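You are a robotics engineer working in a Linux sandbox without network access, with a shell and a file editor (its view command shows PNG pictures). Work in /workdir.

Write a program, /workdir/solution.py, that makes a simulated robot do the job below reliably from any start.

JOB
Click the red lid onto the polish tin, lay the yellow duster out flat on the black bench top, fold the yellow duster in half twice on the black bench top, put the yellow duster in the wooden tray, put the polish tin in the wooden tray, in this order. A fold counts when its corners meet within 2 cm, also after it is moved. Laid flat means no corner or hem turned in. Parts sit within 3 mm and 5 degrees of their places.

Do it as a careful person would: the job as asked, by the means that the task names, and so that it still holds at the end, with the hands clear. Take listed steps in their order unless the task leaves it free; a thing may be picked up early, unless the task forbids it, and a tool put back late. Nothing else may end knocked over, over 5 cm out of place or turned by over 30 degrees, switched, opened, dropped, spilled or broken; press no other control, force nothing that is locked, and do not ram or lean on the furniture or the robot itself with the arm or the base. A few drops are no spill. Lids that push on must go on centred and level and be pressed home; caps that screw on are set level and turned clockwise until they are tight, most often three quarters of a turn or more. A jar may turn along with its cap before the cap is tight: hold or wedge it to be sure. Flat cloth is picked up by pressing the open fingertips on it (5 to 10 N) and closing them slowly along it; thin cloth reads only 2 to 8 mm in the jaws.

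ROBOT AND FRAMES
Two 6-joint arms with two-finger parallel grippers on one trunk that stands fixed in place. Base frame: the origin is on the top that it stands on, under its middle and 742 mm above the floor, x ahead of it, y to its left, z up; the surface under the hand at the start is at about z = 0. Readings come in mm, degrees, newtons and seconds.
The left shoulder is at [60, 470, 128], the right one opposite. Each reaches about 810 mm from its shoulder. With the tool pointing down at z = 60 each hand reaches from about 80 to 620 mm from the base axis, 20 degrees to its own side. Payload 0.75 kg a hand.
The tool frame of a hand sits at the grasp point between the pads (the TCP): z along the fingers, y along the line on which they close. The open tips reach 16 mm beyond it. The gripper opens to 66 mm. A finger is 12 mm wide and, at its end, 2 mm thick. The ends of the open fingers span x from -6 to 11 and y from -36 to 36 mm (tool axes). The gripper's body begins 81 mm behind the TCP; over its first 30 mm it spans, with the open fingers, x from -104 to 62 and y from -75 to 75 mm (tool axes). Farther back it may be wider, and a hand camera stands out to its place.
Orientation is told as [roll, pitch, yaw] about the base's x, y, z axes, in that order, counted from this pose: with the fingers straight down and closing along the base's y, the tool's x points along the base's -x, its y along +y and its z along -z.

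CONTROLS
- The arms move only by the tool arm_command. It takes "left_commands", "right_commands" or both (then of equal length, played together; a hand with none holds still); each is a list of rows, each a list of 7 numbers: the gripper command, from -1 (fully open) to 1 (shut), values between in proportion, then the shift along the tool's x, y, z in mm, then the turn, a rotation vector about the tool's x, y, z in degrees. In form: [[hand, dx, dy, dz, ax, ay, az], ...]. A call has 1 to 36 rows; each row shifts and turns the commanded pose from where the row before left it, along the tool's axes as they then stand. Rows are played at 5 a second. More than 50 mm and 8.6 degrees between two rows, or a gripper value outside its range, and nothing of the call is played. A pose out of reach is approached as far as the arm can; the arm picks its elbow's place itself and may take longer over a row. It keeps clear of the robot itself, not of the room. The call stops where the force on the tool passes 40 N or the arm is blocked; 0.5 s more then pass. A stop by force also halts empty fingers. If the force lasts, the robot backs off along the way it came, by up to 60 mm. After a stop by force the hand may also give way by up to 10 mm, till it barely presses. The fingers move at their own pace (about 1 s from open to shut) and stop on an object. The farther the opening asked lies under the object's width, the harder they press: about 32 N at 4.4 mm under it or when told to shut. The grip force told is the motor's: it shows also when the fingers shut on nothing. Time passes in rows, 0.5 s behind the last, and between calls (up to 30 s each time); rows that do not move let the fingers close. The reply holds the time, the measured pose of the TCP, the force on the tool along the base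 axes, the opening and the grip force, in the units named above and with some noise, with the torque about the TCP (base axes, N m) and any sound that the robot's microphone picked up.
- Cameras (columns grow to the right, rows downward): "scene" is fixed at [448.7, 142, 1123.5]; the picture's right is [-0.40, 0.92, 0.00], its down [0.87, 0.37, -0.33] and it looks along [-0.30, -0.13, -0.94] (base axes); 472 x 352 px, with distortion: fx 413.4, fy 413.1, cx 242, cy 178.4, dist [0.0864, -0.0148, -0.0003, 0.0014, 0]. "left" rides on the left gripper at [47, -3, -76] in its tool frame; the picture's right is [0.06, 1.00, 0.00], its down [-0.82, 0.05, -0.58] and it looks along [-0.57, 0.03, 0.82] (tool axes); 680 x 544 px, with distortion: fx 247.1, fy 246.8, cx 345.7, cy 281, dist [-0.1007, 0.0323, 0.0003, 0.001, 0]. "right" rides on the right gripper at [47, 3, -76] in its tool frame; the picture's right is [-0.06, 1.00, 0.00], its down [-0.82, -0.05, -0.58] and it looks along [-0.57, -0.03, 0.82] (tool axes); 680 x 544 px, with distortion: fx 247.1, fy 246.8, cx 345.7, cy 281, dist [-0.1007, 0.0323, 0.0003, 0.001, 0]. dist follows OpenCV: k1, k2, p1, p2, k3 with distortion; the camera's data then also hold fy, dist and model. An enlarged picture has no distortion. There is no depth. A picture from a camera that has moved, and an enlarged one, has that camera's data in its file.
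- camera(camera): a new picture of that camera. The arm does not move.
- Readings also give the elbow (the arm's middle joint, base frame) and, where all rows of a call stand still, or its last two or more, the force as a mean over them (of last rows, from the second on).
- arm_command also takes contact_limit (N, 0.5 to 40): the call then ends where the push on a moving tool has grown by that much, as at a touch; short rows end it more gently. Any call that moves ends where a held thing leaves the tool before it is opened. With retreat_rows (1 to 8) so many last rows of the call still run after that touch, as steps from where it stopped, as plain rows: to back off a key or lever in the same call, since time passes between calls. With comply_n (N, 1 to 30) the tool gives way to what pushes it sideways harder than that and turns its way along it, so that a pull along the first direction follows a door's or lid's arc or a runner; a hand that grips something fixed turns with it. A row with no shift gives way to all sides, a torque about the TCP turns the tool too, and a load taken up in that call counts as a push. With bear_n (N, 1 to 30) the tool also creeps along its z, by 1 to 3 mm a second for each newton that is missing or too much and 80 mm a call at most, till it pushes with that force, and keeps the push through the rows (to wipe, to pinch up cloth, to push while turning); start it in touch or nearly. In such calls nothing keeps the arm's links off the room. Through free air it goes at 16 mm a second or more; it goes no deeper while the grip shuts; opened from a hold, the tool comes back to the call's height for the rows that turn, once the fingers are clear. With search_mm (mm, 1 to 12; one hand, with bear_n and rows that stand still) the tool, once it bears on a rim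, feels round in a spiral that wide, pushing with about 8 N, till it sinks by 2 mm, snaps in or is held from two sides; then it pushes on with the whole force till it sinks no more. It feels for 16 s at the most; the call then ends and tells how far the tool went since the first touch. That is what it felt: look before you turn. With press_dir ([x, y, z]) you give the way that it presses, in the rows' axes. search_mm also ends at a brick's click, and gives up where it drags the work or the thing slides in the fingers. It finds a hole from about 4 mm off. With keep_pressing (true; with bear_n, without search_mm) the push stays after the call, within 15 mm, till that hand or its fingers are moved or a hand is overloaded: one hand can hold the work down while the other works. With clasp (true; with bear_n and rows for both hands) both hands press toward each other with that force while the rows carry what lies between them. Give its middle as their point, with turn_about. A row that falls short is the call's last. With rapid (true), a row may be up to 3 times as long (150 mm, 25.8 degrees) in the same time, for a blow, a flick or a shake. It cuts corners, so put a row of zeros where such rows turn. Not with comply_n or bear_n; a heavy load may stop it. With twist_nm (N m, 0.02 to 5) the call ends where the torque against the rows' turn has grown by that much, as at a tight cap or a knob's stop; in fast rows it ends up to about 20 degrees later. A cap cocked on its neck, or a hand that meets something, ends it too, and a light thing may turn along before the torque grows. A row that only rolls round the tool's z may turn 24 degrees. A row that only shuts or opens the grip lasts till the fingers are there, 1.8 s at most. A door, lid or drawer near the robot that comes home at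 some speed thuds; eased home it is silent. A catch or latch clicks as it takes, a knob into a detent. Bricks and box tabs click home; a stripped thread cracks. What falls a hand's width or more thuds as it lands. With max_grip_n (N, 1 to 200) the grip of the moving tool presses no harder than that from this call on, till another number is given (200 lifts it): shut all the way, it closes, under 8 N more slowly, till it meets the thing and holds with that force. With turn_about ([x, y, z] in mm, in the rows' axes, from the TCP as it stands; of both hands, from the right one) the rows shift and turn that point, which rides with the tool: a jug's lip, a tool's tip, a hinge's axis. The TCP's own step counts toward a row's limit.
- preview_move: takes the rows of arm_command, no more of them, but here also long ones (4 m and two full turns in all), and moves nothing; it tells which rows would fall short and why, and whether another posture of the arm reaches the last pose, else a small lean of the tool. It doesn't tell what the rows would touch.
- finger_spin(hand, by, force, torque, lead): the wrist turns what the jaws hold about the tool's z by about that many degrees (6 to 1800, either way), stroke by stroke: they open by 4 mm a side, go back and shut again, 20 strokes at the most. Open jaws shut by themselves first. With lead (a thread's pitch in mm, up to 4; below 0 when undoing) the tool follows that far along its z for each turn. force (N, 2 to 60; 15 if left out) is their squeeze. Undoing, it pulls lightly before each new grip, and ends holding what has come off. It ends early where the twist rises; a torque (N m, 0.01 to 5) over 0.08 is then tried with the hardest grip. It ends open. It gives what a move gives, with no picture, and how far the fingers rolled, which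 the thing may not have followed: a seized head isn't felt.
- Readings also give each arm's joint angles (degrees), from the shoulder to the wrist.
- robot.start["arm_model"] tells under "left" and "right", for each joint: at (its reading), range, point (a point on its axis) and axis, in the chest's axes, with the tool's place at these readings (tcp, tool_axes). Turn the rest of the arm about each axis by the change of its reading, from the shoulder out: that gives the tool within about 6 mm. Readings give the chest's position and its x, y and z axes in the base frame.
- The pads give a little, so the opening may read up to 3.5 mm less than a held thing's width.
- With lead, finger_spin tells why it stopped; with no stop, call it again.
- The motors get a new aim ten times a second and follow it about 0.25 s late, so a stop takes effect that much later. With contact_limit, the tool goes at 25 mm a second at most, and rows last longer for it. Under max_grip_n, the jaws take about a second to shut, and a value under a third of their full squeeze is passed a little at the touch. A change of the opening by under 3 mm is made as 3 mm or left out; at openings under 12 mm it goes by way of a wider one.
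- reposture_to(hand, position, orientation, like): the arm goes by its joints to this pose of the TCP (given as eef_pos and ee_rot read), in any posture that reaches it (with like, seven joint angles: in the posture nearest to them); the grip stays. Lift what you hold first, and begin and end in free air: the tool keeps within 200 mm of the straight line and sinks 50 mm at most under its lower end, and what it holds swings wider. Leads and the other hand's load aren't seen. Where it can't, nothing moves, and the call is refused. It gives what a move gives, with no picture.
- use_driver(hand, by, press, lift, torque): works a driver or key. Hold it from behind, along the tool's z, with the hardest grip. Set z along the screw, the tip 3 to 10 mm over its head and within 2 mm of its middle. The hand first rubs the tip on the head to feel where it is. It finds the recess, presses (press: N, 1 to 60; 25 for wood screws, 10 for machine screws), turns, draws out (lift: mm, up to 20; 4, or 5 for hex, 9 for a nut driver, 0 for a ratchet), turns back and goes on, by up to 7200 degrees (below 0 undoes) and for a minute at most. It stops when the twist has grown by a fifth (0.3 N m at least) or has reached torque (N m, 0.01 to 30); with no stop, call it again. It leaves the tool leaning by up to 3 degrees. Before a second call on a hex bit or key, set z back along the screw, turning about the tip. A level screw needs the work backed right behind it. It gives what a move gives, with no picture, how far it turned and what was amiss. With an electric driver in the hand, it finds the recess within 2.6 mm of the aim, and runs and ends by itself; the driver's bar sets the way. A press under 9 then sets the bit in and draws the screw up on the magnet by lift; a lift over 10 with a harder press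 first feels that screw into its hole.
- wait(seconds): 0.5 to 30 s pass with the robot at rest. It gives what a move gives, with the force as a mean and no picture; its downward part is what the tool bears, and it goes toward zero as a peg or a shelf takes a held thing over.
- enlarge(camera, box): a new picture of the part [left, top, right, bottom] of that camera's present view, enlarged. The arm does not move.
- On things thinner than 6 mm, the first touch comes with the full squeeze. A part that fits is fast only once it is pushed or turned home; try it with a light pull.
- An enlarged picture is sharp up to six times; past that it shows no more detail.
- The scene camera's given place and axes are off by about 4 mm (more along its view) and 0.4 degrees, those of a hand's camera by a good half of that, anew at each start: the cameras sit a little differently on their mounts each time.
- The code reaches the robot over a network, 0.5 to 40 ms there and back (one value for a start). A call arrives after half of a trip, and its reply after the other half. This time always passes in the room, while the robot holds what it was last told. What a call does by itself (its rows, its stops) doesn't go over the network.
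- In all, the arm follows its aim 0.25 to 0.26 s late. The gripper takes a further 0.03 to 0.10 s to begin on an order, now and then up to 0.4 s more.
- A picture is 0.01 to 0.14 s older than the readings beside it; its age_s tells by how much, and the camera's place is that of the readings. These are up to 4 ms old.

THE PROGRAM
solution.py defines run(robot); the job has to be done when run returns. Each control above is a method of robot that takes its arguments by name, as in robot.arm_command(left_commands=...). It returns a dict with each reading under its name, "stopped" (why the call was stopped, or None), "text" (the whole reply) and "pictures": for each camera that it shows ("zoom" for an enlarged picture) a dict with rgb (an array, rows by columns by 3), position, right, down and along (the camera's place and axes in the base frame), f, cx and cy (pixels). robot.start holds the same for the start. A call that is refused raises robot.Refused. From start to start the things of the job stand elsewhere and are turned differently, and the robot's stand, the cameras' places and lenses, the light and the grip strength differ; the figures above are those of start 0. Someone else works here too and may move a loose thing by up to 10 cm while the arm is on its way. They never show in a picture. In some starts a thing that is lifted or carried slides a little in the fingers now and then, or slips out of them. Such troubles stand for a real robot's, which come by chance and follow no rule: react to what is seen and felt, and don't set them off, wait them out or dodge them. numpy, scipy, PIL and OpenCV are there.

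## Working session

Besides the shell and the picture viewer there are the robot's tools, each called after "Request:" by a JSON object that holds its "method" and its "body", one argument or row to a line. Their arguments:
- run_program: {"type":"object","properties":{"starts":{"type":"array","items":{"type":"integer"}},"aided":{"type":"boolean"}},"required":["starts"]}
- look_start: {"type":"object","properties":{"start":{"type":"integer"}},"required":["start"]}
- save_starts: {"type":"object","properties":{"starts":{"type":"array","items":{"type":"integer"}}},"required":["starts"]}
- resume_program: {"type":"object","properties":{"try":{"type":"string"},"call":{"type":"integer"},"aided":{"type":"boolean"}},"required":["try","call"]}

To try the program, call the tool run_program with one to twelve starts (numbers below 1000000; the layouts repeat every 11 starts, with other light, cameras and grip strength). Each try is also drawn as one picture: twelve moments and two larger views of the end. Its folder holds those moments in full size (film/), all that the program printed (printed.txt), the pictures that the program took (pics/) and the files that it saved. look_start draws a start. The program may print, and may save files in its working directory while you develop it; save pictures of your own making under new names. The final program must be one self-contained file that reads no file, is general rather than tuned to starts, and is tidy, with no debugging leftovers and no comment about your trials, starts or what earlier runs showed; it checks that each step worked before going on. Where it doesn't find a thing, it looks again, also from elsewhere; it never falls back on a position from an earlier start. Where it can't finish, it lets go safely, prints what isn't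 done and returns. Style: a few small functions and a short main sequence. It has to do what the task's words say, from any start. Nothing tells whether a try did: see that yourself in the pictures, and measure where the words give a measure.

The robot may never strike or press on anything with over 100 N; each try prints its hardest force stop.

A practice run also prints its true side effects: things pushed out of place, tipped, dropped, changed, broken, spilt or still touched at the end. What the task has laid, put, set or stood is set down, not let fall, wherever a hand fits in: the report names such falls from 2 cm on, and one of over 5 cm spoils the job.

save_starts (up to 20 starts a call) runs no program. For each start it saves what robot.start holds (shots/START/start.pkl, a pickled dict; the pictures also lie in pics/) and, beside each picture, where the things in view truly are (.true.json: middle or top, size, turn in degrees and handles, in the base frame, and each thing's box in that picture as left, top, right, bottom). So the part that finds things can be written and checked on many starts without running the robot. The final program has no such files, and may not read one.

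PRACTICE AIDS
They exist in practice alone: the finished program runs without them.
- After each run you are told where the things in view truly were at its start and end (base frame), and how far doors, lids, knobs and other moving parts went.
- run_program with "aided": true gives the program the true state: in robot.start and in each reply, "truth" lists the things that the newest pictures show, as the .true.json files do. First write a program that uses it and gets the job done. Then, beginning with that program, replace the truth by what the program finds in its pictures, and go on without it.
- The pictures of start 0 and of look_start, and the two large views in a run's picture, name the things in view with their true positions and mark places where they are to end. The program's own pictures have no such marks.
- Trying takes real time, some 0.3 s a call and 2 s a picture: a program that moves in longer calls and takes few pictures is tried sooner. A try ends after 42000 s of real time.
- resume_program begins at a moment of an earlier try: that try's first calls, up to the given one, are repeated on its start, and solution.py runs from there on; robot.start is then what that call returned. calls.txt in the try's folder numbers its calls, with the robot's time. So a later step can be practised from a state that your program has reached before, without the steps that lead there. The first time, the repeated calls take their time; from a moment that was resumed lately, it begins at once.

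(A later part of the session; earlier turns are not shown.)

```bash
cd /workdir && cat dev/e14.py && cat dev/lab.py
```

```text
def tipped(tip, rot): return tip - TIP * rot[:, 2], rot
def tip_of(rig, hand): p, R = rig.pose(hand); return p + TIP * R[:, 2]
def yielding(hand, pose, force):
    """shift of the fingertips and turn of the tool under an upward force"""
    reach = norm((pose[0] - 184 * pose[1][:, 2] - SHOULDER[hand])[:2]) / 500; out, lean = heading(outward(hand, pose[0])), at(pose[1][:, 2], 0)
    return force * (0.4 * reach ** 2 * out + 0.75 * lean), force * np.cross(0.14 * reach ** 2 * out + 0.14 * lean, Z)
def nip(rig, poses, opening, force, ff=1.0):
    rig.swing({hand: (*backed(pose, 90), opening) for hand, pose in poses.items()})
    rig.move({hand: [backed(pose, 40), (pose[0] + 14 * Z, pose[1])] for hand, pose in poses.items()}, pace=20, ease=True)
    rig.settle({hand: (pose[0] + 13 * Z, pose[1]) for hand, pose in poses.items()}, 2.0)
    rig.move({hand: [(pose[0] + 3 * Z, pose[1])] for hand, pose in poses.items()}, pace=8)
    rows = {}
    for hand, pose in poses.items():
        shift, twist = yielding(hand, pose, force); g = 1 - 2 * opening / WIDEST
        path = [tipped(pose[0] + TIP * pose[1][:, 2] - k * ff * shift, turn(-k * twist) @ pose[1]) for k in (0, 0, 0.2, 0.45, 0.7, 0.9, 1, 1, 1)]
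        rows[hand] = rows_for(path, [opening] * 7 + [0])
    a = {hand: rig.pose(hand)[0] - pose[0] for hand, pose in poses.items()}
    down = -np.mean([pose[1][2] for pose in poses.values()], 0)
    rig.send(rows, bear_n=force, press_dir=[float(v) for v in down])
    for hand, pose in poses.items():
        rig.command[hand], rig.opening[hand] = rig.joints(hand), 0
        log('   pinched', hand, a[hand], '->', rig.pose(hand)[0] - pose[0], 'turn', turn_between(pose[1], rig.pose(hand)[1]), rig.width(hand), rig.reading[hand + '_ft_force'], rig.reading['stopped'], rig.reading['time_s'])
        keep(f'{rig.count}shut{hand}', rig.look(hand))
    dust(rig, 'shut'); tips = {hand: tip_of(rig, hand) for hand in poses}
    rig.move({hand: [tipped(at(tips[hand], 25), pose[1])] for hand, pose in poses.items()}, pace=10, rest=1); log('   lifted', [rig.width(hand) for hand in poses], [tip_of(rig, h) - tips[h] for h in poses])
    return tips
def fold2(rig, near, points, insets, opening, force, lean, tilt, end, shift, slack):
    far, s = other(near), side(near)
    Q = quad(points); Q = Q[np.argsort(Q[:, 1] * s)]; a, b = sorted(Q[2:], key=lambda c: c[0]); along = unit(b - a); line = np.cross(Z, along); line *= np.sign(line[1] * s)
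    mid = Q.mean(0) + shift * along; row = (points[abs((points - mid) @ along) < 36] - mid) @ line
    lo, hi = np.median(row[row < 0]) - 2 + insets[0], np.median(row[row > 0]) + 2 - insets[1]
    mid, span, b0 = mid + (lo + hi) / 2 * line, hi - lo, bearing(line); tw = wrap(90 * s - b0); way = X; hang = end - 190 * way
    log('fold2', mid, span, b0)
    tips = nip(rig, {hand: tipped(mid + sign * span / 2 * line, aim(b0 + 90 + 90 * sign, lean)) for hand, sign in ((near, 1), (far, -1))}, opening, force)
    span = min(span, norm(tips[near] - tips[far])) - slack; log('span', span)
    path = [(at(mid, 90), 0, 0), (at(mid, 170), 0, 0), (at((mid + hang) / 2, 170), tw / 2, 0), (at(hang, 170), tw, 0)]
    path += [(at(hang + d * way, z), tw, k * tilt) for d, z, k in ((5, 148, 0), (55, 122, 0.2), (115, 70, 0.6), (170, 28, 1), (190, 17, 1), (198, 18, 0.6), (206, 18, 0.2), (212, 40, 0), (212, 90, 0))]
    poses = {hand: [tipped(m + sign * span / 2 * heading(b0 + t), turn(-ti * heading(bearing(-way) + 90)) @ aim(b0 + t + 90 + 90 * sign, lean)) for m, t, ti in path] for hand, sign in ((near, 1), (far, -1))}
    rig.move({h: poses[h][:4] for h in HANDS}, pace=28, rest=3); show(rig, 'hang'); shots(rig, 'hang')
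    rig.move({h: poses[h][4:9] for h in HANDS}, pace=22); show(rig, 'laid'); shots(rig, 'laid')
    rig.move({h: [(*p, o) for p, o in zip(poses[h][9:], (30, 56, 56, 56))] for h in HANDS}, pace=14)
    return True
def steer(rig, hand, start, goal, yaw, twist, force=5):
    pose = tipped(at(start, 4), aim(yaw)); rig.swing({hand: (*backed(pose, 70), WIDEST)}); rig.move({hand: [backed(pose, 8)]}, pace=20, ease=True); rig.move({hand: [pose]}, pace=8)
    n = int(max(abs(twist) / 7, norm(goal - start) / 12)) + 1
    path = [tipped(at(start + k * (goal - start), 4), aim(yaw + k * twist)) for k in [0] * 3 + list(np.linspace(0, 1, n + 1)) + [1]]
    path = [forward(hand, rig.calibration.joints_for(hand, *p)) for p in path]
    rig.send({hand: rows_for(path, [WIDEST] * len(path))}, bear_n=force); rig.command[hand] = rig.joints(hand); show(rig, 'steered', [hand])
    rig.move({hand: [backed(rig.pose(hand), 60)]}, pace=20)
def slide_in(rig, near, points, tray, opening, force, height):
    far, s = other(near), side(near)
    Q = quad(points); a, b = sorted(Q, key=lambda c: c[1] * s)[:2]; along = unit(a - b); inward = np.cross(Z, along); inward *= np.sign(inward[1] * s)
    mid = Q.mean(0); edge = mid + ((points[abs((points - mid) @ along) < 12] - mid) @ inward).min() * inward
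    spot = at(edge + (opening / 2 - 12) * inward, 0); facing_ = bearing(inward)
    def pose(tip, b): return tipped(tip, aim(b - 90 * s, 5, b))
    nip(rig, {far: pose(spot, facing_)}, opening, force)
    way = heading(tray[1] + 90); way *= np.sign(-s * way[1]); length = np.cross(Z, way)
    rim = tray[0] - 113 * way + np.clip((spot - tray[0]) @ length, -55, 55) * length; b1 = facing_ + wrap(bearing(-way) - facing_)
    before = rim - 25 * way; log('slide', spot, rim)
    path = [pose(at(spot + 0.25 * (before - spot), 45), facing_), pose(at(before, height), b1)] + [pose(at(rim + d * way, z), b1) for d, z in ((45, height), (105, 26), (165, 21))]
    for k, p in enumerate(path):
        rig.move({far: [p]}, pace=18)
        if k: show(rig, f'slide{k}', [far]); keep(f'{rig.count}slide{k}', rig.look(far)); dust(rig)
    p, R = path[-1]; rig.move({far: [(p + 8 * way, R, 26), (p + 18 * way, R, 46), (p + 22 * way + 14 * Z, R), (p + 22 * way + 70 * Z, R)]}, pace=14); return True
def run(robot):
    rig, near = begin(robot); far, s = other(near), side(near)
    v = int(os.getcwd().split('/')[-1][:3]) % 2; log('variant', v)
    points = look(rig); tray = find_tray(rig.scene)
    fold2(rig, near, points, (18, 20), (56, 46)[v], 20, 32, 35, vec(300, 65 * s, 0), 0, 3)
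    Q = quad(look(rig, 6)); a, b = sorted(Q, key=lambda c: c[0])[2:]; faces = bearing((a + b) / 2 - Q.mean(0))
    way = heading(tray[1] + 90); way *= np.sign(-s * way[1]); length = np.cross(Z, way); twist = wrap(bearing(way) - faces)
    goal = tray[0] - (120 + 78 + 60) * way + np.clip((vec(200, 0, 0) - tray[0]) @ length, -55, 55) * length; log('steer', Q.mean(0), goal, twist)
    steer(rig, far, Q.mean(0), goal, outward(far, goal) - twist / 2, twist)
    slide_in(rig, near, look(rig, 6), tray, 50, 12, 60)
    look(rig, 10)
def look(rig, z=3.0, tag=''):
    rig.count += 1; points = survey(rig, z); keep(f'{rig.count}lie', rig.last); rig.look('scene'); dust(rig, f'LIE {rig.count} {tag} t={rig.reading["time_s"]} area={area(points)/986:.1f}')
    pickle.dump((points, corners(rig)), open(f't_{rig.count}lie.pkl', 'wb')); return points
def quad(points):
    box = cv2.boxPoints(cv2.minAreaRect(np.float32(points[:, :2]))); box = np.c_[box, np.zeros(4)]
    out = []
    for k in range(4):
        d = unit(unit(box[k] - box[k - 1]) + unit(box[k] - box[(k + 1) % 4])); out.append(at(points[(points @ d).argmax()], 0))
    return np.array(out)
def braced(hand, pose, force):
    tip = pose[0] + TIP * pose[1][:, 2]
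    rot = turn(force / 8 * (norm((pose[0] - 184 * pose[1][:, 2] - SHOULDER[hand])[:2]) / 470) ** 2 * heading(outward(hand, tip) + 90)) @ pose[1]
    return tip - TIP * rot[:, 2], rot
def nip(rig, poses, inward, opening, force=8, step=0):
    wanted, poses = poses, {hand: braced(hand, pose, force) for hand, pose in poses.items()}
    rig.swing({hand: (*backed(pose, 90), opening) for hand, pose in poses.items()})
    rig.move({hand: [backed(pose, 40), (pose[0] + 14 * Z, pose[1])] for hand, pose in poses.items()}, pace=20, ease=True)
    rig.settle({hand: (pose[0] + 13 * Z, pose[1]) for hand, pose in poses.items()}, 2.0)
    rig.move({hand: [(pose[0] + 3 * Z, pose[1])] for hand, pose in poses.items()}, pace=8)
    rows = [[1 - 2 * o / WIDEST, 0, 0, 0, 0, 0, 0] for o in [opening] * 6 + [0]]
    a = {hand: rig.pose(hand)[0] - pose[0] for hand, pose in poses.items()}
    down = -np.mean([pose[1][2] for pose in poses.values()], 0)
    try: rig.send({hand: rows for hand in poses}, bear_n=force, press_dir=[float(v) for v in down])
    except rig.robot.Refused as e:
        log('refused', e)
        for hand in list(poses)[::-1]: rig.send({hand: rows}, bear_n=force, press_dir=[float(v) for v in down])
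    for hand, pose in poses.items():
        rig.command[hand], rig.opening[hand] = rig.joints(hand), 0
        log('   pinched', hand, a[hand], '->', rig.pose(hand)[0] - pose[0], 'turn', turn_between(wanted[hand][1], rig.pose(hand)[1]), rig.width(hand), rig.reading[hand + '_ft_force'], rig.reading['stopped'], rig.reading['time_s'])
        keep(f'{rig.count}shut{hand}', rig.look(hand))
    dust(rig, 'shut')
    rig.move({hand: [(pose[0] + 25 * Z, pose[1])] for hand, pose in wanted.items()}, pace=10, rest=1); log('   lifted', [rig.width(hand) for hand in poses])
    return holds_cloth(rig, poses)
VAR = {'perp': (9, 15, 90, 36), 'along': (17, 8, 0, 24), 'diag': (16, 16, 45, 36), 'diag2': (13, 13, 45, 36), 'diag3': (19, 19, 45, 44)}
def shots(rig, tag):
    for h in HANDS: keep(f'{rig.count}{tag}{h}', rig.look(h))
    rig.look('scene'); dust(rig, tag)
def release(rig, outward_ways, mode):
    hands = list(outward_ways); shots(rig, 'laid')
    rig.grip({hand: 50 for hand in hands}); shots(rig, 'open')
    if mode == 1:
        rig.move({hand: [(p + 48 * outward_ways[hand], R)] for hand in hands for p, R in [rig.pose(hand)]}, pace=12); show(rig, 'swept', hands); shots(rig, 'swept')
    rig.move({hand: [backed(rig.pose(hand), 60)] for hand in hands}, pace=20)
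def grips(points, ends, variant):
    a, b, angle, opening = VAR[variant]; out = {}
    for hand in ends:
        along = unit(ends[other(hand)] - ends[hand]); inward = np.cross(Z, along); inward *= np.sign(inward @ (points.mean(0) - ends[hand]))
        out[hand] = ends[hand] + a * along + b * inward, np.cos(np.radians(angle)) * along + np.sin(np.radians(angle)) * inward
    return out, opening
def relay(rig, near, points, variant, mode, stretch=0):
    far, s = other(near), side(near)
    Q = quad(points); front = sorted(sorted(Q, key=lambda c: -c[0])[:2], key=lambda c: c[1] * s); ends = dict(zip((far, near), front)); log('quad', np.int32(Q).tolist(), variant, mode, stretch)
    G, opening = grips(points, ends, variant); plan = {}
    spots = {h: G[h][0] for h in HANDS}; a, b, angle, _ = VAR[variant]
    span = SIDE - 2 * (a + 2.5) - 0.5 * opening * np.cos(np.radians(angle)) + stretch
    paths = sheet_paths(near, spots, span, 0.0)
    for hand, sign in ((near, 1), (far, -1)):
        tw = paths[hand][-1][1]
        paths[hand] = paths[hand][:5] + [(vec(x, s * (145 + sign * span / 2), z), tw) for x, z in [(485, 300), (430, 280), (375, 260), *np.linspace((375, 260), (112, 22), 7)[1:], (100, 6)]]
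    for hand in HANDS:
        for _, yaw, pose in sorted(pinch_poses(hand, spots[hand], bearing(G[hand][1])), key=lambda option: option[0]):
            poses = route(hand, [tip for tip, _ in paths[hand]], [yaw + turned for _, turned in paths[hand]])
            if poses: plan[hand] = pose, poses; log('  yaw', hand, yaw, 'closing', bearing(G[hand][1])); break
    if nip(rig, {h: plan[h][0] for h in HANDS}, {h: G[h][1] for h in HANDS}, opening):
        if rig.move({hand: plan[hand][1][:6] for hand in HANDS}, pace=35, rest=3):
            show(rig, 'hang'); keep(f'{rig.count}hang', rig.look('scene')); dust(rig, 'hang')
            rig.move({hand: plan[hand][1][6:] for hand in HANDS}, pace=25)
        rig.settle({hand: plan[hand][1][-1] for hand in HANDS}, 2.5, 1)
        show(rig, 'laid'); release(rig, {near: unit(vec(-1, s, 0)), far: unit(vec(-1, -s, 0))}, mode)
    else: let_go(rig, HANDS)
def leaned(hand, tip, yaw, toward, least=0):
    for tilt in range(least, 70, 2):
        rot = aim(yaw, tilt, toward)
        if reachable(hand, tip - TIP * rot[:, 2], rot): return tip - TIP * rot[:, 2], rot
    raise Trouble(f'reach {hand} {tip} {yaw}')
def midfold(rig, near, edges, inset, opening, least, end_middle, end_bearing, way, yaw0, low, force=8, step=0):
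    far, s = other(near), side(near)
    line = unit(edges[near] - edges[far]); spots = {near: edges[near] - inset * line, far: edges[far] + inset * line}
    span = norm(spots[near] - spots[far]); b0 = bearing(line); tw = wrap(end_bearing - b0); mid = (spots[near] + spots[far]) / 2
    sign = {near: 1, far: -1}
    hang = end_middle - 200 * way
    path = [(at(mid, 0), 0), (at(mid, 20), 0), (at(mid, 90), 0), (at(mid, 170), 0)] + [(at(mid + k * (hang - mid), 170), k * tw) for k in (0.25, 0.5, 0.75, 1)]
    path += [(at(hang + d * way, z), tw) for d, z in ((5, 150), (60, 125), (125, 70), (180, 22), (200, low))]
    poses = {}
    for hand in HANDS:
        poses[hand] = []
        for m, t in path:
            tip = m + sign[hand] * span / 2 * heading(b0 + t); yaw = b0 + t + yaw0[hand]
            poses[hand].append(leaned(hand, tip, yaw, (b0 + t + (180 if hand == near else 0)) if least or not t else outward(hand, tip), least))
    log('midfold', spots, [inverse(h, *poses[h][k]) for h in HANDS for k in (0, 7, -1)])
    if not nip(rig, {h: poses[h][0] for h in HANDS}, None, opening, force, step): let_go(rig, HANDS); return False
    rig.move({h: poses[h][2:4] for h in HANDS}, pace=25, rest=1); show(rig, 'up'); shots(rig, 'up')
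    rig.move({h: poses[h][4:8] for h in HANDS}, pace=30, rest=3); show(rig, 'hang'); keep(f'{rig.count}hang', rig.look('scene')); dust(rig, 'hang')
    rig.move({h: poses[h][8:] for h in HANDS}, pace=20); show(rig, 'laid'); shots(rig, 'laid')
    drop(rig, {h: poses[h][-1] for h in HANDS}, way); return True
def drop(rig, poses, way):
    rig.move({h: [(p + 14 * way, R, 30), (p + 28 * way, R, WIDEST), (p + 36 * way + 12 * Z, R), (p + 36 * way + 70 * Z, R)] for h, (p, R) in poses.items()}, pace=16)
def to_tray(rig, near, points, tray, reach, force):
    far, s = other(near), side(near)
    Q = quad(points); a, b = sorted(Q, key=lambda c: c[0])[:2]; along = unit(a - b); inward = np.cross(Z, along); inward *= np.sign(inward[0])
    edge = (a + b) / 2; edge = min([p for p in points if abs((p - edge) @ along) < 12], key=lambda p: p @ inward) @ inward * inward + edge @ along * along
    yaw = bearing(inward) + 90 * s; log('to tray', edge, yaw)
    sweep_pinch(rig, far, at(edge - 2 * inward, 0), inward, yaw, reach, 7, force); keep(f'{rig.count}shut', rig.look(far)); dust(rig, 'shut')
    spot = at(edge + reach * inward, 0)
    way = heading(tray[1]); way *= -np.sign(way[0])
    end = tray[0] + 85 * way; hang = end - 165 * way; tw = wrap(bearing(way) - bearing(-inward))
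    path = [(at(spot + 10 * inward, 50), 0), (at(spot + 40 * inward, 120), 0), (at(spot + 50 * inward, 190), 0)]
    path += [(at(path[-1][0] + k * (hang - path[-1][0]), 190), k * tw) for k in (0.33, 0.66, 1)]
    path += [(at(hang + d * way, z + 6), tw) for d, z in ((10, 135), (55, 105), (105, 62), (150, 22), (165, 14))]
    poses = [leaned(far, tip, yaw + t, outward(far, tip)) for tip, t in path]
    rig.move({far: poses[:3]}, pace=25, rest=1); show(rig, 'up', [far]); shots(rig, 'up')
    rig.move({far: poses[3:6]}, pace=30, rest=3); show(rig, 'hang', [far]); keep(f'{rig.count}hang', rig.look('scene')); dust(rig, 'hang')
    rig.move({far: poses[6:]}, pace=20); show(rig, 'laid', [far]); shots(rig, 'laid')
    drop(rig, {far: poses[-1]}, 0.7 * way); return True
def spread(rig, hand, force, opening):
    g = lambda o: 1 - 2 * o / WIDEST
    rows = [[1, 0, 0, 0, 0, 0, 0]] * 4 + [[g(o), 0.01, 0, 0, 0, 0, 0] for o in np.arange(14, opening, 6)] + [[g(opening), 0, 0, 0, 0, 0, 0]]
    rig.send({hand: rows}, bear_n=force); rig.command[hand], rig.opening[hand] = rig.joints(hand), opening; show(rig, 'spread', [hand])
def begin(robot):
    rig = Rig(robot); rig.count = 0; rig.near = near = 'left' if start_no() % 11 == 7 else 'right'
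    cal_or_load(rig, near); return rig, near
def rows_for(poses, openings):
    return [[float(v) for v in (1 - 2 * o / WIDEST, *a[1].T @ (b[0] - a[0]), *turn_between(a[1], b[1]))] for a, b, o in zip(poses, poses[1:], openings)]
def sweep_pinch(rig, hand, edge, inward, yaw, reach, thick, force=8, gap=8, most=16):
    pin = at(edge + reach * inward, thick); poses = []; os_ = [*np.arange(reach + gap, 6, -4), 0]
    for o in os_:
        tilt = min(np.degrees(np.arctan2(thick + 0.5, o)), most); rot = aim(yaw, tilt, bearing(inward))
        u = np.cos(np.radians(tilt)) * inward + np.sin(np.radians(tilt)) * Z
        poses.append(braced(hand, (pin - o / 2 * u - TIP * rot[:, 2], rot), force))
    rig.swing({hand: (*backed(poses[0], 60), os_[0])})
    rig.move({hand: [backed(poses[0], 10)]}, pace=20, ease=True); rig.settle({hand: backed(poses[0], 9)}, 1.5)
    rig.move({hand: [backed(poses[0], 1)]}, pace=6)
    rig.send({hand: rows_for([poses[0]] * 4 + poses[1:] + [poses[-1]], [os_[0]] * 3 + os_[1:] + [0])}, bear_n=force, press_dir=[float(v) for v in -poses[0][1][2]])
    rig.command[hand], rig.opening[hand] = rig.joints(hand), 0
    log('sweep', hand, reach, thick, force, 'err', rig.pose(hand)[0] - poses[-1][0], turn_between(poses[-1][1], rig.pose(hand)[1]), 'w', rig.width(hand), rig.reading['stopped'])
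    return poses
```

```bash
cd /workdir && cat src/a_geometry.py src/b_calib.py src/c_rig.py
```

```text
"""Close the polish tin, lay the duster out, fold it twice and put both in the tray.

Lengths are in mm, angles in degrees and places in the base frame, with the bench top at z = 0.
A pose is a pair (point, rotation matrix) of a hand's tool.
"""
from collections import namedtuple

import cv2
import numpy as np
from scipy.optimize import least_squares
from scipy.spatial.transform import Rotation

HANDS = ("left", "right")
SHOULDER = {"left": np.array([60.0, 470, 128]), "right": np.array([60.0, -470, 128])}
UPPER_ARM, FOREARM, TOOL = np.array([60.0, 0, 300]), np.array([0.0, 0, 300]), 200.0
JOINT_LOW, JOINT_HIGH = (-165, -95, 36, -165, -95, -160), (165, 66, 168, 165, 118, 160)
X, Y, Z = np.eye(3)
FINGERS_DOWN = np.diag([-1.0, 1, -1])
FLANGE = np.array([[0.0, 0, 1], [0, 1, 0], [-1, 0, 0]])
TIP = 16.0  # the fingertips reach this far beyond the tool point
WIDEST = 66.0


class Trouble(Exception):
    """A step cannot be finished."""


# ---------------------------------------------------------------- geometry

def vec(*values):
    return np.array(values, float)


def norm(v):
    return np.linalg.norm(v, axis=-1)


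def unit(v):
    return v / norm(v)[..., None]


def at(point, z):
    """The point's place on the bench, at height z."""
    return vec(point[0], point[1], z)


def turn(rotation_vector):
    return cv2.Rodrigues(np.radians(np.asarray(rotation_vector, float)))[0]


def turn_between(a, b):
    """Rotation vector from orientation a to b, in the axes of a."""
    return Rotation.from_matrix(a.T @ b).as_rotvec(degrees=True)


def bearing(v):
    return np.degrees(np.arctan2(v[1], v[0]))


def heading(angle):
    return turn(angle * Z) @ X


def wrap(angle):
    return (angle + 180) % 360 - 180


def aim(yaw, tilt=0.0, toward=None):
    """Fingers down with the camera looking along `yaw`, then leaned to point `toward` a bearing."""
    toward = yaw if toward is None else toward
    return turn(-tilt * heading(toward + 90)) @ turn(yaw * Z) @ FINGERS_DOWN


def outward(hand, point):
    return bearing(at(point, 0) - SHOULDER[hand])


def other(hand):
    return "left" if hand == "right" else "right"


def forward(hand, q):
    """Tool pose for the six joint angles."""
    waist = turn(q[0] * Z)
    fore = waist @ turn((q[1] + q[2]) * Y)
    wrist = SHOULDER[hand] + waist @ turn(q[1] * Y) @ UPPER_ARM + fore @ FOREARM
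    rot = fore @ turn(-90 * Y) @ turn(q[3] * X) @ turn(q[4] * Y) @ turn(q[5] * X) @ FLANGE
    return wrist + TOOL * rot[:, 2], rot


def inverse(hand, point, rot, roll=0.0):
    """Joint angles for a tool pose, in the wrist posture whose forearm roll is nearest to `roll`."""
    wrist = point - TOOL * rot[:, 2] - SHOULDER[hand]
    reach, upper, lower = norm(wrist[:2]), norm(UPPER_ARM), norm(FOREARM)
    spread = (upper ** 2 + wrist @ wrist - lower ** 2) / (2 * upper * norm(wrist))
    lean = np.arctan2(reach, wrist[2]) - np.arccos(np.clip(spread, -1, 1))
    fore = np.degrees(np.arctan2(reach - upper * np.sin(lean), wrist[2] - upper * np.cos(lean)))
    shoulder = np.degrees(lean - np.arctan2(UPPER_ARM[0], UPPER_ARM[2]))
    w = (turn(bearing(wrist) * Z) @ turn((fore - 90) * Y)).T @ rot @ FLANGE.T
    a, c = np.degrees(np.arctan2(w[1, 0], -w[2, 0])), np.degrees(np.arctan2(w[0, 1], w[0, 2]))
    b = np.degrees(np.arccos(np.clip(w[0, 0], -1, 1)))
    if abs(wrap(a - roll)) > 90:
        a, b, c = wrap(a + 180), -b, wrap(c + 180)
    return vec(bearing(wrist), shoulder, fore - shoulder, a, b, c)


def reachable(hand, point, rot):
    q = inverse(hand, point, rot)
    return bool(np.all(q > JOINT_LOW) and np.all(q < JOINT_HIGH))


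def reaching(hand, tip, yaw, toward=None, most=80):
    """The pose with the fingertips at `tip`, leaned toward a bearing no more than the arm needs; None if there is none."""
    for tilt in range(0, most + 1, 2):
        rot = aim(yaw, tilt, outward(hand, tip) if toward is None else toward)
        if reachable(hand, tip - TIP * rot[:, 2], rot):
            return tip - TIP * rot[:, 2], rot
    return None


def trunk_room(point, rot):
    """How far the gripper's body stays from the robot's leaning trunk."""
    body = point + vec(*[(x, y, z) for x in (-104, -20, 62) for y in (-75, 0, 75) for z in (-81, -130)]) @ rot.T
    return norm(body[:, :2] + np.outer(0.24 * (body[:, 2] - 50), X[:2])).min() - 22


# ---------------------------------------------------------------- pictures

def lens(picture):
    matrix = np.array([[picture["f"], 0, picture["cx"]], [0, picture.get("fy", picture["f"]), picture["cy"]], [0, 0, 1]])
    return matrix, np.asarray(picture.get("dist", np.zeros(5)), float)


def camera_axes(picture):
    return np.column_stack([picture["right"], picture["down"], picture["along"]])


def placed(picture, position, axes):
    return {**picture, "position": position, "right": axes[:, 0], "down": axes[:, 1], "along": axes[:, 2]}


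def project(picture, points):
    """Pixels of points; those beside or behind the camera fall far outside the picture."""
    local = (np.reshape(points, (-1, 3)) - picture["position"]) @ camera_axes(picture)
    matrix, (k1, k2, p1, p2, k3) = lens(picture)
    ahead = local[:, 2] > 0.4 * norm(local)
    x, y = (local[:, :2] / np.where(ahead, local[:, 2], 1)[:, None]).T
    r2 = x * x + y * y
    k = 1 + r2 * (k1 + r2 * (k2 + r2 * k3))
    bent = np.column_stack([x * k + 2 * p1 * x * y + p2 * (r2 + 2 * x * x), y * k + p1 * (r2 + 2 * y * y) + 2 * p2 * x * y])
    return np.where(ahead[:, None], bent * matrix.diagonal()[:2] + matrix[:2, 2], -1e4)


def rays(picture, pixels):
    pixels = np.reshape(pixels, (-1, 1, 2)).astype(float)
    flat = cv2.undistortPointsIter(pixels, *lens(picture), None, None, (3, 40, 1e-6))[:, 0]
    return unit(np.column_stack([flat, np.ones(len(flat))]) @ camera_axes(picture).T)


def on_level(picture, pixels, z=0.0):
    """Where the pixels' rays meet the level plane at height z."""
    ways = rays(picture, pixels)
    return picture["position"] + ways * ((z - picture["position"][2]) / np.minimum(ways[:, 2:], -1e-3))


class Map:
    """A square grid on the bench, into which pictures are drawn as seen from straight above."""

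    def __init__(self, middle, half, step):
        self.origin, self.step = np.asarray(middle[:2]) - half, step
        self.size = int(2 * half / step)
        self.places = self.place(np.stack(np.meshgrid(range(self.size), range(self.size)), -1))

    def place(self, cells, z=0.0):
        flat = self.origin + np.asarray(cells, float) * self.step
        return np.concatenate([flat, np.full_like(flat[..., :1], z)], -1)

    def cell(self, points):
        return (np.asarray(points)[..., :2] - self.origin) / self.step

    def draw(self, picture, *layers, z=0.0):
        pixels = project(picture, self.places + z * Z).reshape(self.size, self.size, 2).astype(np.float32)
        return [cv2.remap(layer, pixels, None, cv2.INTER_LINEAR) for layer in layers]


def blur(image, sigma):
    return cv2.GaussianBlur(np.asarray(image, np.float32), (0, 0), sigma)


def disc(radius):
    return cv2.getStructuringElement(cv2.MORPH_ELLIPSE, (2 * int(radius) + 1,) * 2)


def patches(mask, least=1):
    """The connected parts of a mask with at least so many pixels, the largest first."""
    count, labels, stats, _ = cv2.connectedComponentsWithStats(mask.astype(np.uint8))
    return [labels == i for i in sorted(range(1, count), key=lambda i: -stats[i, 4]) if stats[i, 4] >= least]


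def outline(mask):
    contours = cv2.findContours(mask.astype(np.uint8), cv2.RETR_EXTERNAL, cv2.CHAIN_APPROX_NONE)[0]
    return max(contours, key=len)[:, 0].astype(float)


def past_fingers(picture):
    """Mask of the pixels that the open fingers leave free; all of them for the scene camera."""
    height, width = picture["rgb"].shape[:2]
    if picture["camera"] == "scene":
        return np.ones((height, width), np.uint8)
    rim = [(-1.8, -1.6), (1.8, -1.6), (1.8, -0.12), (1.1, -0.1), (0.3, -0.31), (0.24, -0.08), (0.55, 0.82), (0.68, 1.3),
           (-0.68, 1.3), (-0.57, 0.82), (-0.24, -0.08), (-0.29, -0.31), (-1.15, -0.14), (-1.8, -0.15)]
    matrix = lens(picture)[0]
    return cv2.fillPoly(np.zeros((height, width), np.uint8), [np.int32(rim * matrix.diagonal()[:2] + matrix[:2, 2])], 1)


# ---------------------------------------------------------------- calibration

class Calibration:
    """What lies between the readings and the truth: joint zeros, sag, arm bases and camera mounts."""

    ARM = vec(1.5, 1, 1.5, 4, 3, 2, 0.5, 0.5, 0.5, 10, 10, 10, 0.5, 0.5, 1.5, 1.5, 1.5, 0.2, 0.2, 0.2)
    SCENE = vec(4, 4, 6, 0.4, 0.4, 0.4)
    COUNT = 2 * len(ARM) + len(SCENE)

    def __init__(self, values=None):
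        self.values = np.zeros(self.COUNT) if values is None else values
        left, right, scene = np.split(self.values * np.r_[self.ARM, self.ARM, self.SCENE], [len(self.ARM), 2 * len(self.ARM)])
        self.arm = {hand: np.split(errors, [6, 9, 12, 14]) for hand, errors in zip(HANDS, (left, right))}
        self.mount = {"scene": scene, **{hand: self.arm[hand][4] for hand in HANDS}}

    def joint_error(self, hand, q):
        zeros, sag = self.arm[hand][:2]
        upper, fore, tool = np.sin(np.radians([q[1] + 11, q[1] + q[2], q[1] + q[2] + q[4]]))
        return zeros + vec(0, sag[0] * (upper + fore), sag[1] * fore, 0, sag[2] * tool, 0)

    def true_pose(self, hand, q):
        """Where the tool is when its joints read q."""
        point, rot = forward(hand, q + self.joint_error(hand, q))
        shift, lean = self.arm[hand][2], turn([*self.arm[hand][3], 0])
        return SHOULDER[hand] + shift + lean @ (point - SHOULDER[hand]), lean @ rot

    def joints_for(self, hand, point, rot, roll=0.0):
        """What the joints must read for the tool to be at this pose."""
        shift, lean = self.arm[hand][2], turn([*self.arm[hand][3], 0])
        q = inverse(hand, SHOULDER[hand] + lean.T @ (point - shift - SHOULDER[hand]), lean.T @ rot, roll)
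        return q - self.joint_error(hand, q)

    def correct(self, picture):
        """The picture with its camera's true place and axes."""
        camera, (position, axes) = picture["camera"], picture["mount"]
        position, axes = position + self.mount[camera][:3], turn(self.mount[camera][3:]) @ axes
        if camera == "scene":
            return placed(picture, position, axes)
        point, rot = self.true_pose(camera, picture["joints"])
        return placed(picture, point + rot @ position, rot @ axes)


def bench_grain(picture, grid):
    """The bench top's faint scratches and smudges on the grid, and the mask of where they show."""
    rgb = blur(picture["rgb"], 0.7)
    top = rgb.max(2)
    plain = (top - rgb.min(2) < 0.4 * top + 4) & (top > 12) & (top < 170)
    shade, seen = grid.draw(picture, np.log(rgb.mean(2) + 5), plain * np.float32(past_fingers(picture)))
    sharp = norm(grid.places - picture["position"]) ** 2 < 3.5 * picture["position"][2] * picture["f"]
    smooth = cv2.morphologyEx(shade, cv2.MORPH_GRADIENT, disc(2)) < 0.3
    parts = patches(cv2.erode(np.uint8((seen > 0.99) & sharp & smooth), disc(2)), 1500)
    mask = np.float32(sum(parts, np.zeros(shade.shape)))

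    def mean(image, sigma):
        return blur(image * mask, sigma) / (blur(mask, sigma) + 1e-6)

    grain = (mean(shade, 0.9) - mean(shade, 5)) * mask
    return np.clip(grain / np.sqrt(mean(grain ** 2, 10) + 0.004 ** 2), -3, 3), mask


def match_grain(first, second, search, half=16):
    """Rows (x1, y1, x2, y2) of grid cells that show the same spot in two views."""
    (grain, mask), (target, target_mask) = first, second
    size = (2 * half + 1,) * 2
    shared = (cv2.blur(mask, size) > 0.85) & (cv2.blur(target_mask, size) > 0.5)
    energy = np.pad(cv2.boxFilter(target ** 2, -1, size, normalize=False), search + half) + 100
    grain, target, pairs = np.pad(grain, search + half), np.pad(target, search + half), []
    for y, x in np.argwhere(shared[::16, ::16]) * 16 + search + half:
        patch = grain[y - half:y + half + 1, x - half:x + half + 1]
        window = target[y - half - search:y + half + search + 1, x - half - search:x + half + search + 1]
        score = cv2.matchTemplate(window, patch, cv2.TM_CCORR)
        score /= np.sqrt((patch ** 2).sum() * energy[y - search:y + search + 1, x - search:x + search + 1] + 1e-6)
        v, u = np.unravel_index(score.argmax(), score.shape)
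        if score[v, u] > 0.4 and 0 < min(u, v) and max(u, v) < 2 * search:
            fine = [(a - c) / (2 * (a - 2 * b + c)) for a, b, c in (score[v, u - 1:u + 2], score[v - 1:v + 2, u])]
            pairs.append(vec(x, y, x + u - search + fine[0], y + v - search + fine[1]) - search - half)
    if len(pairs) >= 6:
        pairs = np.array(pairs)
        warp, good = cv2.estimateAffine2D(pairs[:, :2].copy(), pairs[:, 2:].copy(), ransacReprojThreshold=2.5)
        if warp is not None and good.sum() >= 6 and np.abs(warp[:, :2] - np.eye(2)).max() < 0.3:
            return pairs[good[:, 0] > 0]
    return np.zeros((0, 4))


def shared_spots(pictures, grid, search):
    """For each spot of the bench that two pictures share: both their numbers and rays (camera axes)."""
    grains = [bench_grain(picture, grid) for picture in pictures]
    numbers, ways = [np.zeros((0, 2), int)], [np.zeros((0, 2, 3))]
    for i, j in zip(*np.triu_indices(len(pictures), 1)):
        pairs = match_grain(grains[i], grains[j], search)
        pairs = pairs[::1 + len(pairs) // 40]
        numbers.append(np.tile((i, j), (len(pairs), 1)))
        ways.append(np.stack([(grid.place(cells) - pictures[k]["position"]) @ camera_axes(pictures[k])
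                              for k, cells in ((i, pairs[:, :2]), (j, pairs[:, 2:]))], 1))
    return np.concatenate(numbers), np.concatenate(ways)


def fit_calibration(pictures, middle):
    """The calibration under which all pictures agree on the bench, and how many spots each camera shares."""
    calibration, grid = Calibration(), Map(middle, 330, 1.5)
    heights = vec(*(picture["position"][2] for picture in pictures))
    postures = [(picture["camera"], picture["joints"]) for picture in pictures if picture["camera"] in HANDS]
    read = np.array([forward(*posture)[0] for posture in postures])

    def gaps(trial):
        views = [trial.correct(picture) for picture in pictures]
        origin = np.array([view["position"] for view in views])[numbers]
        way = np.einsum("nkij,nkj->nki", np.array([camera_axes(view) for view in views])[numbers], ways)
        spot = origin[..., :2] - way[..., :2] * origin[..., 2:] / way[..., 2:]
        return (spot[:, 0] - spot[:, 1]) * (heights[numbers] / origin[..., 2]).mean(1, keepdims=True)

    def misfit(values, scale):
        trial = Calibration(values)
        gap = gaps(trial)
        drift = np.array([trial.true_pose(*posture)[0] for posture in postures]) - read
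        return np.r_[(0.5 * gap / np.sqrt(1 + norm(gap)[:, None] / scale)).ravel(), drift.ravel() / 10, values]

    for search in (44, 24, 8):
        numbers, ways = shared_spots([calibration.correct(picture) for picture in pictures], grid, search)
        calibration = Calibration(least_squares(misfit, calibration.values, args=(search / 16,), max_nfev=12).x)
    agreeing = [pictures[k]["camera"] for k in numbers[norm(gaps(calibration)) < 2].ravel()]
    return calibration, {camera: agreeing.count(camera) for camera in (*HANDS, "scene")}


# ---------------------------------------------------------------- the robot

class Rig:
    """The two arms and three cameras, moved and read in true coordinates."""

    PLAY = vec(0.33, 0.46, 0.42, 0.15, 0.12, 0.25)  # how far friction keeps each joint behind its command

    def __init__(self, robot):
        self.robot, self.reading, self.calibration = robot, dict(robot.start), Calibration()
        self.command, self.heard = {hand: self.joints(hand) for hand in HANDS}, ""
        self.opening = {hand: WIDEST if self.width(hand) > 60 else 0.0 for hand in HANDS}
        self.scene = self.tagged("scene", robot.start["pictures"].get("scene") or robot.camera(camera="scene")["pictures"]["scene"])

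    def read_pose(self, hand):
        rot = Rotation.from_euler("xyz", self.reading[hand + "_ee_rot"], degrees=True).as_matrix() @ FINGERS_DOWN
        return vec(*self.reading[hand + "_eef_pos"]), rot

    def joints(self, hand):
        roll = self.reading[hand + "_joint angles"][4] * (-1 if hand == "left" else 1)
        return inverse(hand, *self.read_pose(hand), roll)

    def pose(self, hand):
        return self.calibration.true_pose(hand, self.joints(hand))

    def width(self, hand):
        return self.reading[hand + "_gripper_width"]

    def tagged(self, camera, picture):
        point, rot = (np.zeros(3), np.eye(3)) if camera == "scene" else self.read_pose(camera)
        mount = rot.T @ (picture["position"] - point), rot.T @ camera_axes(picture)
        joints = None if camera == "scene" else self.joints(camera)
        return self.calibration.correct({**picture, "camera": camera, "mount": mount, "joints": joints})

    def look(self, camera):
        reply = self.robot.camera(camera=camera)
        self.reading.update(reply)
        picture = self.tagged(camera, reply["pictures"][camera])
        if camera == "scene":
            self.scene = picture
        return picture

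    def look_at(self, middle, half):
        """The scene camera's enlarged picture of a square of the bench."""
        scene = self.calibration.correct(self.scene)
        pixels = project(scene, [middle + half * heading(angle) for angle in range(0, 360, 45)])
        size = vec(*scene["rgb"].shape[1::-1])
        low = np.clip(pixels.min(0), 0, size - 24)
        box = [int(v) for v in (*low, *np.clip(pixels.max(0), low + 24, size))]
        return self.tagged("scene", self.robot.enlarge(camera="scene", box=box)["pictures"]["zoom"])

    def play(self, tracks, rest=0, **options):
        """Send each hand along its track of (joint angles, opening), one entry a row. True if nothing stopped it."""
        rows, ends = {}, {}
        for hand, track in tracks.items():
            before, rows[hand] = self.joints(hand), []
            lag, (point, rot) = self.command[hand] - before, forward(hand, self.command[hand])
            for q, opening in track:
                lag, before = np.clip(lag + 5 * wrap(q - before), -self.PLAY, self.PLAY), q
                to_point, to_rot = forward(hand, q + lag)
                rows[hand].append([float(v) for v in (1 - 2 * opening / WIDEST, *rot.T @ (to_point - point), *turn_between(rot, to_rot))])
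                point, rot = to_point, to_rot
            rows[hand] += [rows[hand][-1][:1] + [0] * 6] * rest
            ends[hand], self.opening[hand] = before + lag, track[-1][1]
        finished = self.send(rows, **options)
        for hand in tracks:
            lag = np.clip(wrap(ends[hand] - self.joints(hand)), -self.PLAY, self.PLAY)
            self.command[hand] = self.joints(hand) + lag * finished
        return finished

    def send(self, rows, **options):
        steps = np.concatenate(list(rows.values()))
        if norm(steps[:, 1:4]).max() > 49.5 or norm(steps[:, 4:]).max() > 8.5:
            options["rapid"] = True
        for first in range(0, len(next(iter(rows.values()))), 36):
            self.reading.update(self.robot.arm_command(**{hand + "_commands": r[first:first + 36] for hand, r in rows.items()}, **options))
            self.heard += " ".join(line for line in self.reading["text"].splitlines() if line.startswith("heard"))
            if self.reading["stopped"]:
                return False
        return True

    def move(self, paths, pace=45.0, ease=False, rest=0, **options):
        """Move hands together in straight lines through their poses, at `pace` mm a row. A third entry sets the opening."""
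        now = {hand: (*self.pose(hand), self.opening[hand]) for hand in paths}
        tracks = {hand: [(self.joints(hand), None)] for hand in paths}
        for goals in zip(*paths.values()):
            goals = {hand: (*goal, now[hand][2])[:3] for hand, goal in zip(paths, goals)}
            twist = {hand: turn_between(now[hand][1], goals[hand][1]) for hand in paths}
            length = max(max(norm(goals[hand][0] - now[hand][0]) / pace, norm(twist[hand]) / max(pace / 4, 6)) for hand in paths)
            shares = np.linspace(0, 1, int(np.ceil(length * (1.3 if ease else 1) + 1e-6)) + 1)[1:]
            for share in shares - np.sin(2 * np.pi * shares) / 10 if ease else shares:
                for hand, (point, rot, _) in now.items():
                    pose = point + share * (goals[hand][0] - point), rot @ turn(share * twist[hand])
                    tracks[hand].append((self.calibration.joints_for(hand, *pose, tracks[hand][-1][0][3]), goals[hand][2]))
            now = goals
        return self.play({hand: track[1:] for hand, track in tracks.items()}, rest, **options)

    def swing(self, goals, pace=70.0, rest=0):
        """Move hands together to their poses by turning each joint evenly, for long ways through free air."""
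        starts = {hand: self.joints(hand) for hand in goals}
        ends = {hand: self.calibration.joints_for(hand, *goal[:2]) for hand, goal in goals.items()}
        length = 1.0
        for hand in goals:
            poses = [forward(hand, q) for q in np.linspace(starts[hand], ends[hand], 9)]
            for (a, rot_a), (b, rot_b) in zip(poses, poses[1:]):
                length = max(length, 8 * norm(b - a) / pace, 32 * norm(turn_between(rot_a, rot_b)) / pace)
        shares = np.linspace(0, 1, int(np.ceil(length)) + 2)[1:]
        shares -= np.sin(2 * np.pi * shares) / 16
        return self.play({hand: [(starts[hand] + share * (ends[hand] - starts[hand]), (*goal, self.opening[hand])[2]) for share in shares]
                          for hand, goal in goals.items()}, rest)

    def settle(self, goals, within=2.0, tries=3):
        """Correct the hands' poses till they are within so many mm of their goals. True if they are."""
        for left in range(tries, -1, -1):
            off = {hand: [goal] for hand, goal in goals.items() if norm(self.pose(hand)[0] - goal[0]) > within}
            if not off or not left:
                return not off
            self.move(off)

    def bear(self, hand, force, openings):
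        """Press along the fingers with this force, for one row per opening."""
        self.send({hand: [[1 - 2 * opening / WIDEST] + [0] * 6 for opening in openings]}, bear_n=force)
        self.command[hand], self.opening[hand] = self.joints(hand), openings[-1]

    def grip(self, openings, **options):
        """Set the fingers' openings and wait for them."""
        self.opening.update(openings)
        return self.send({hand: [[1 - 2 * opening / WIDEST] + [0] * 6] for hand, opening in openings.items()}, **options)
```

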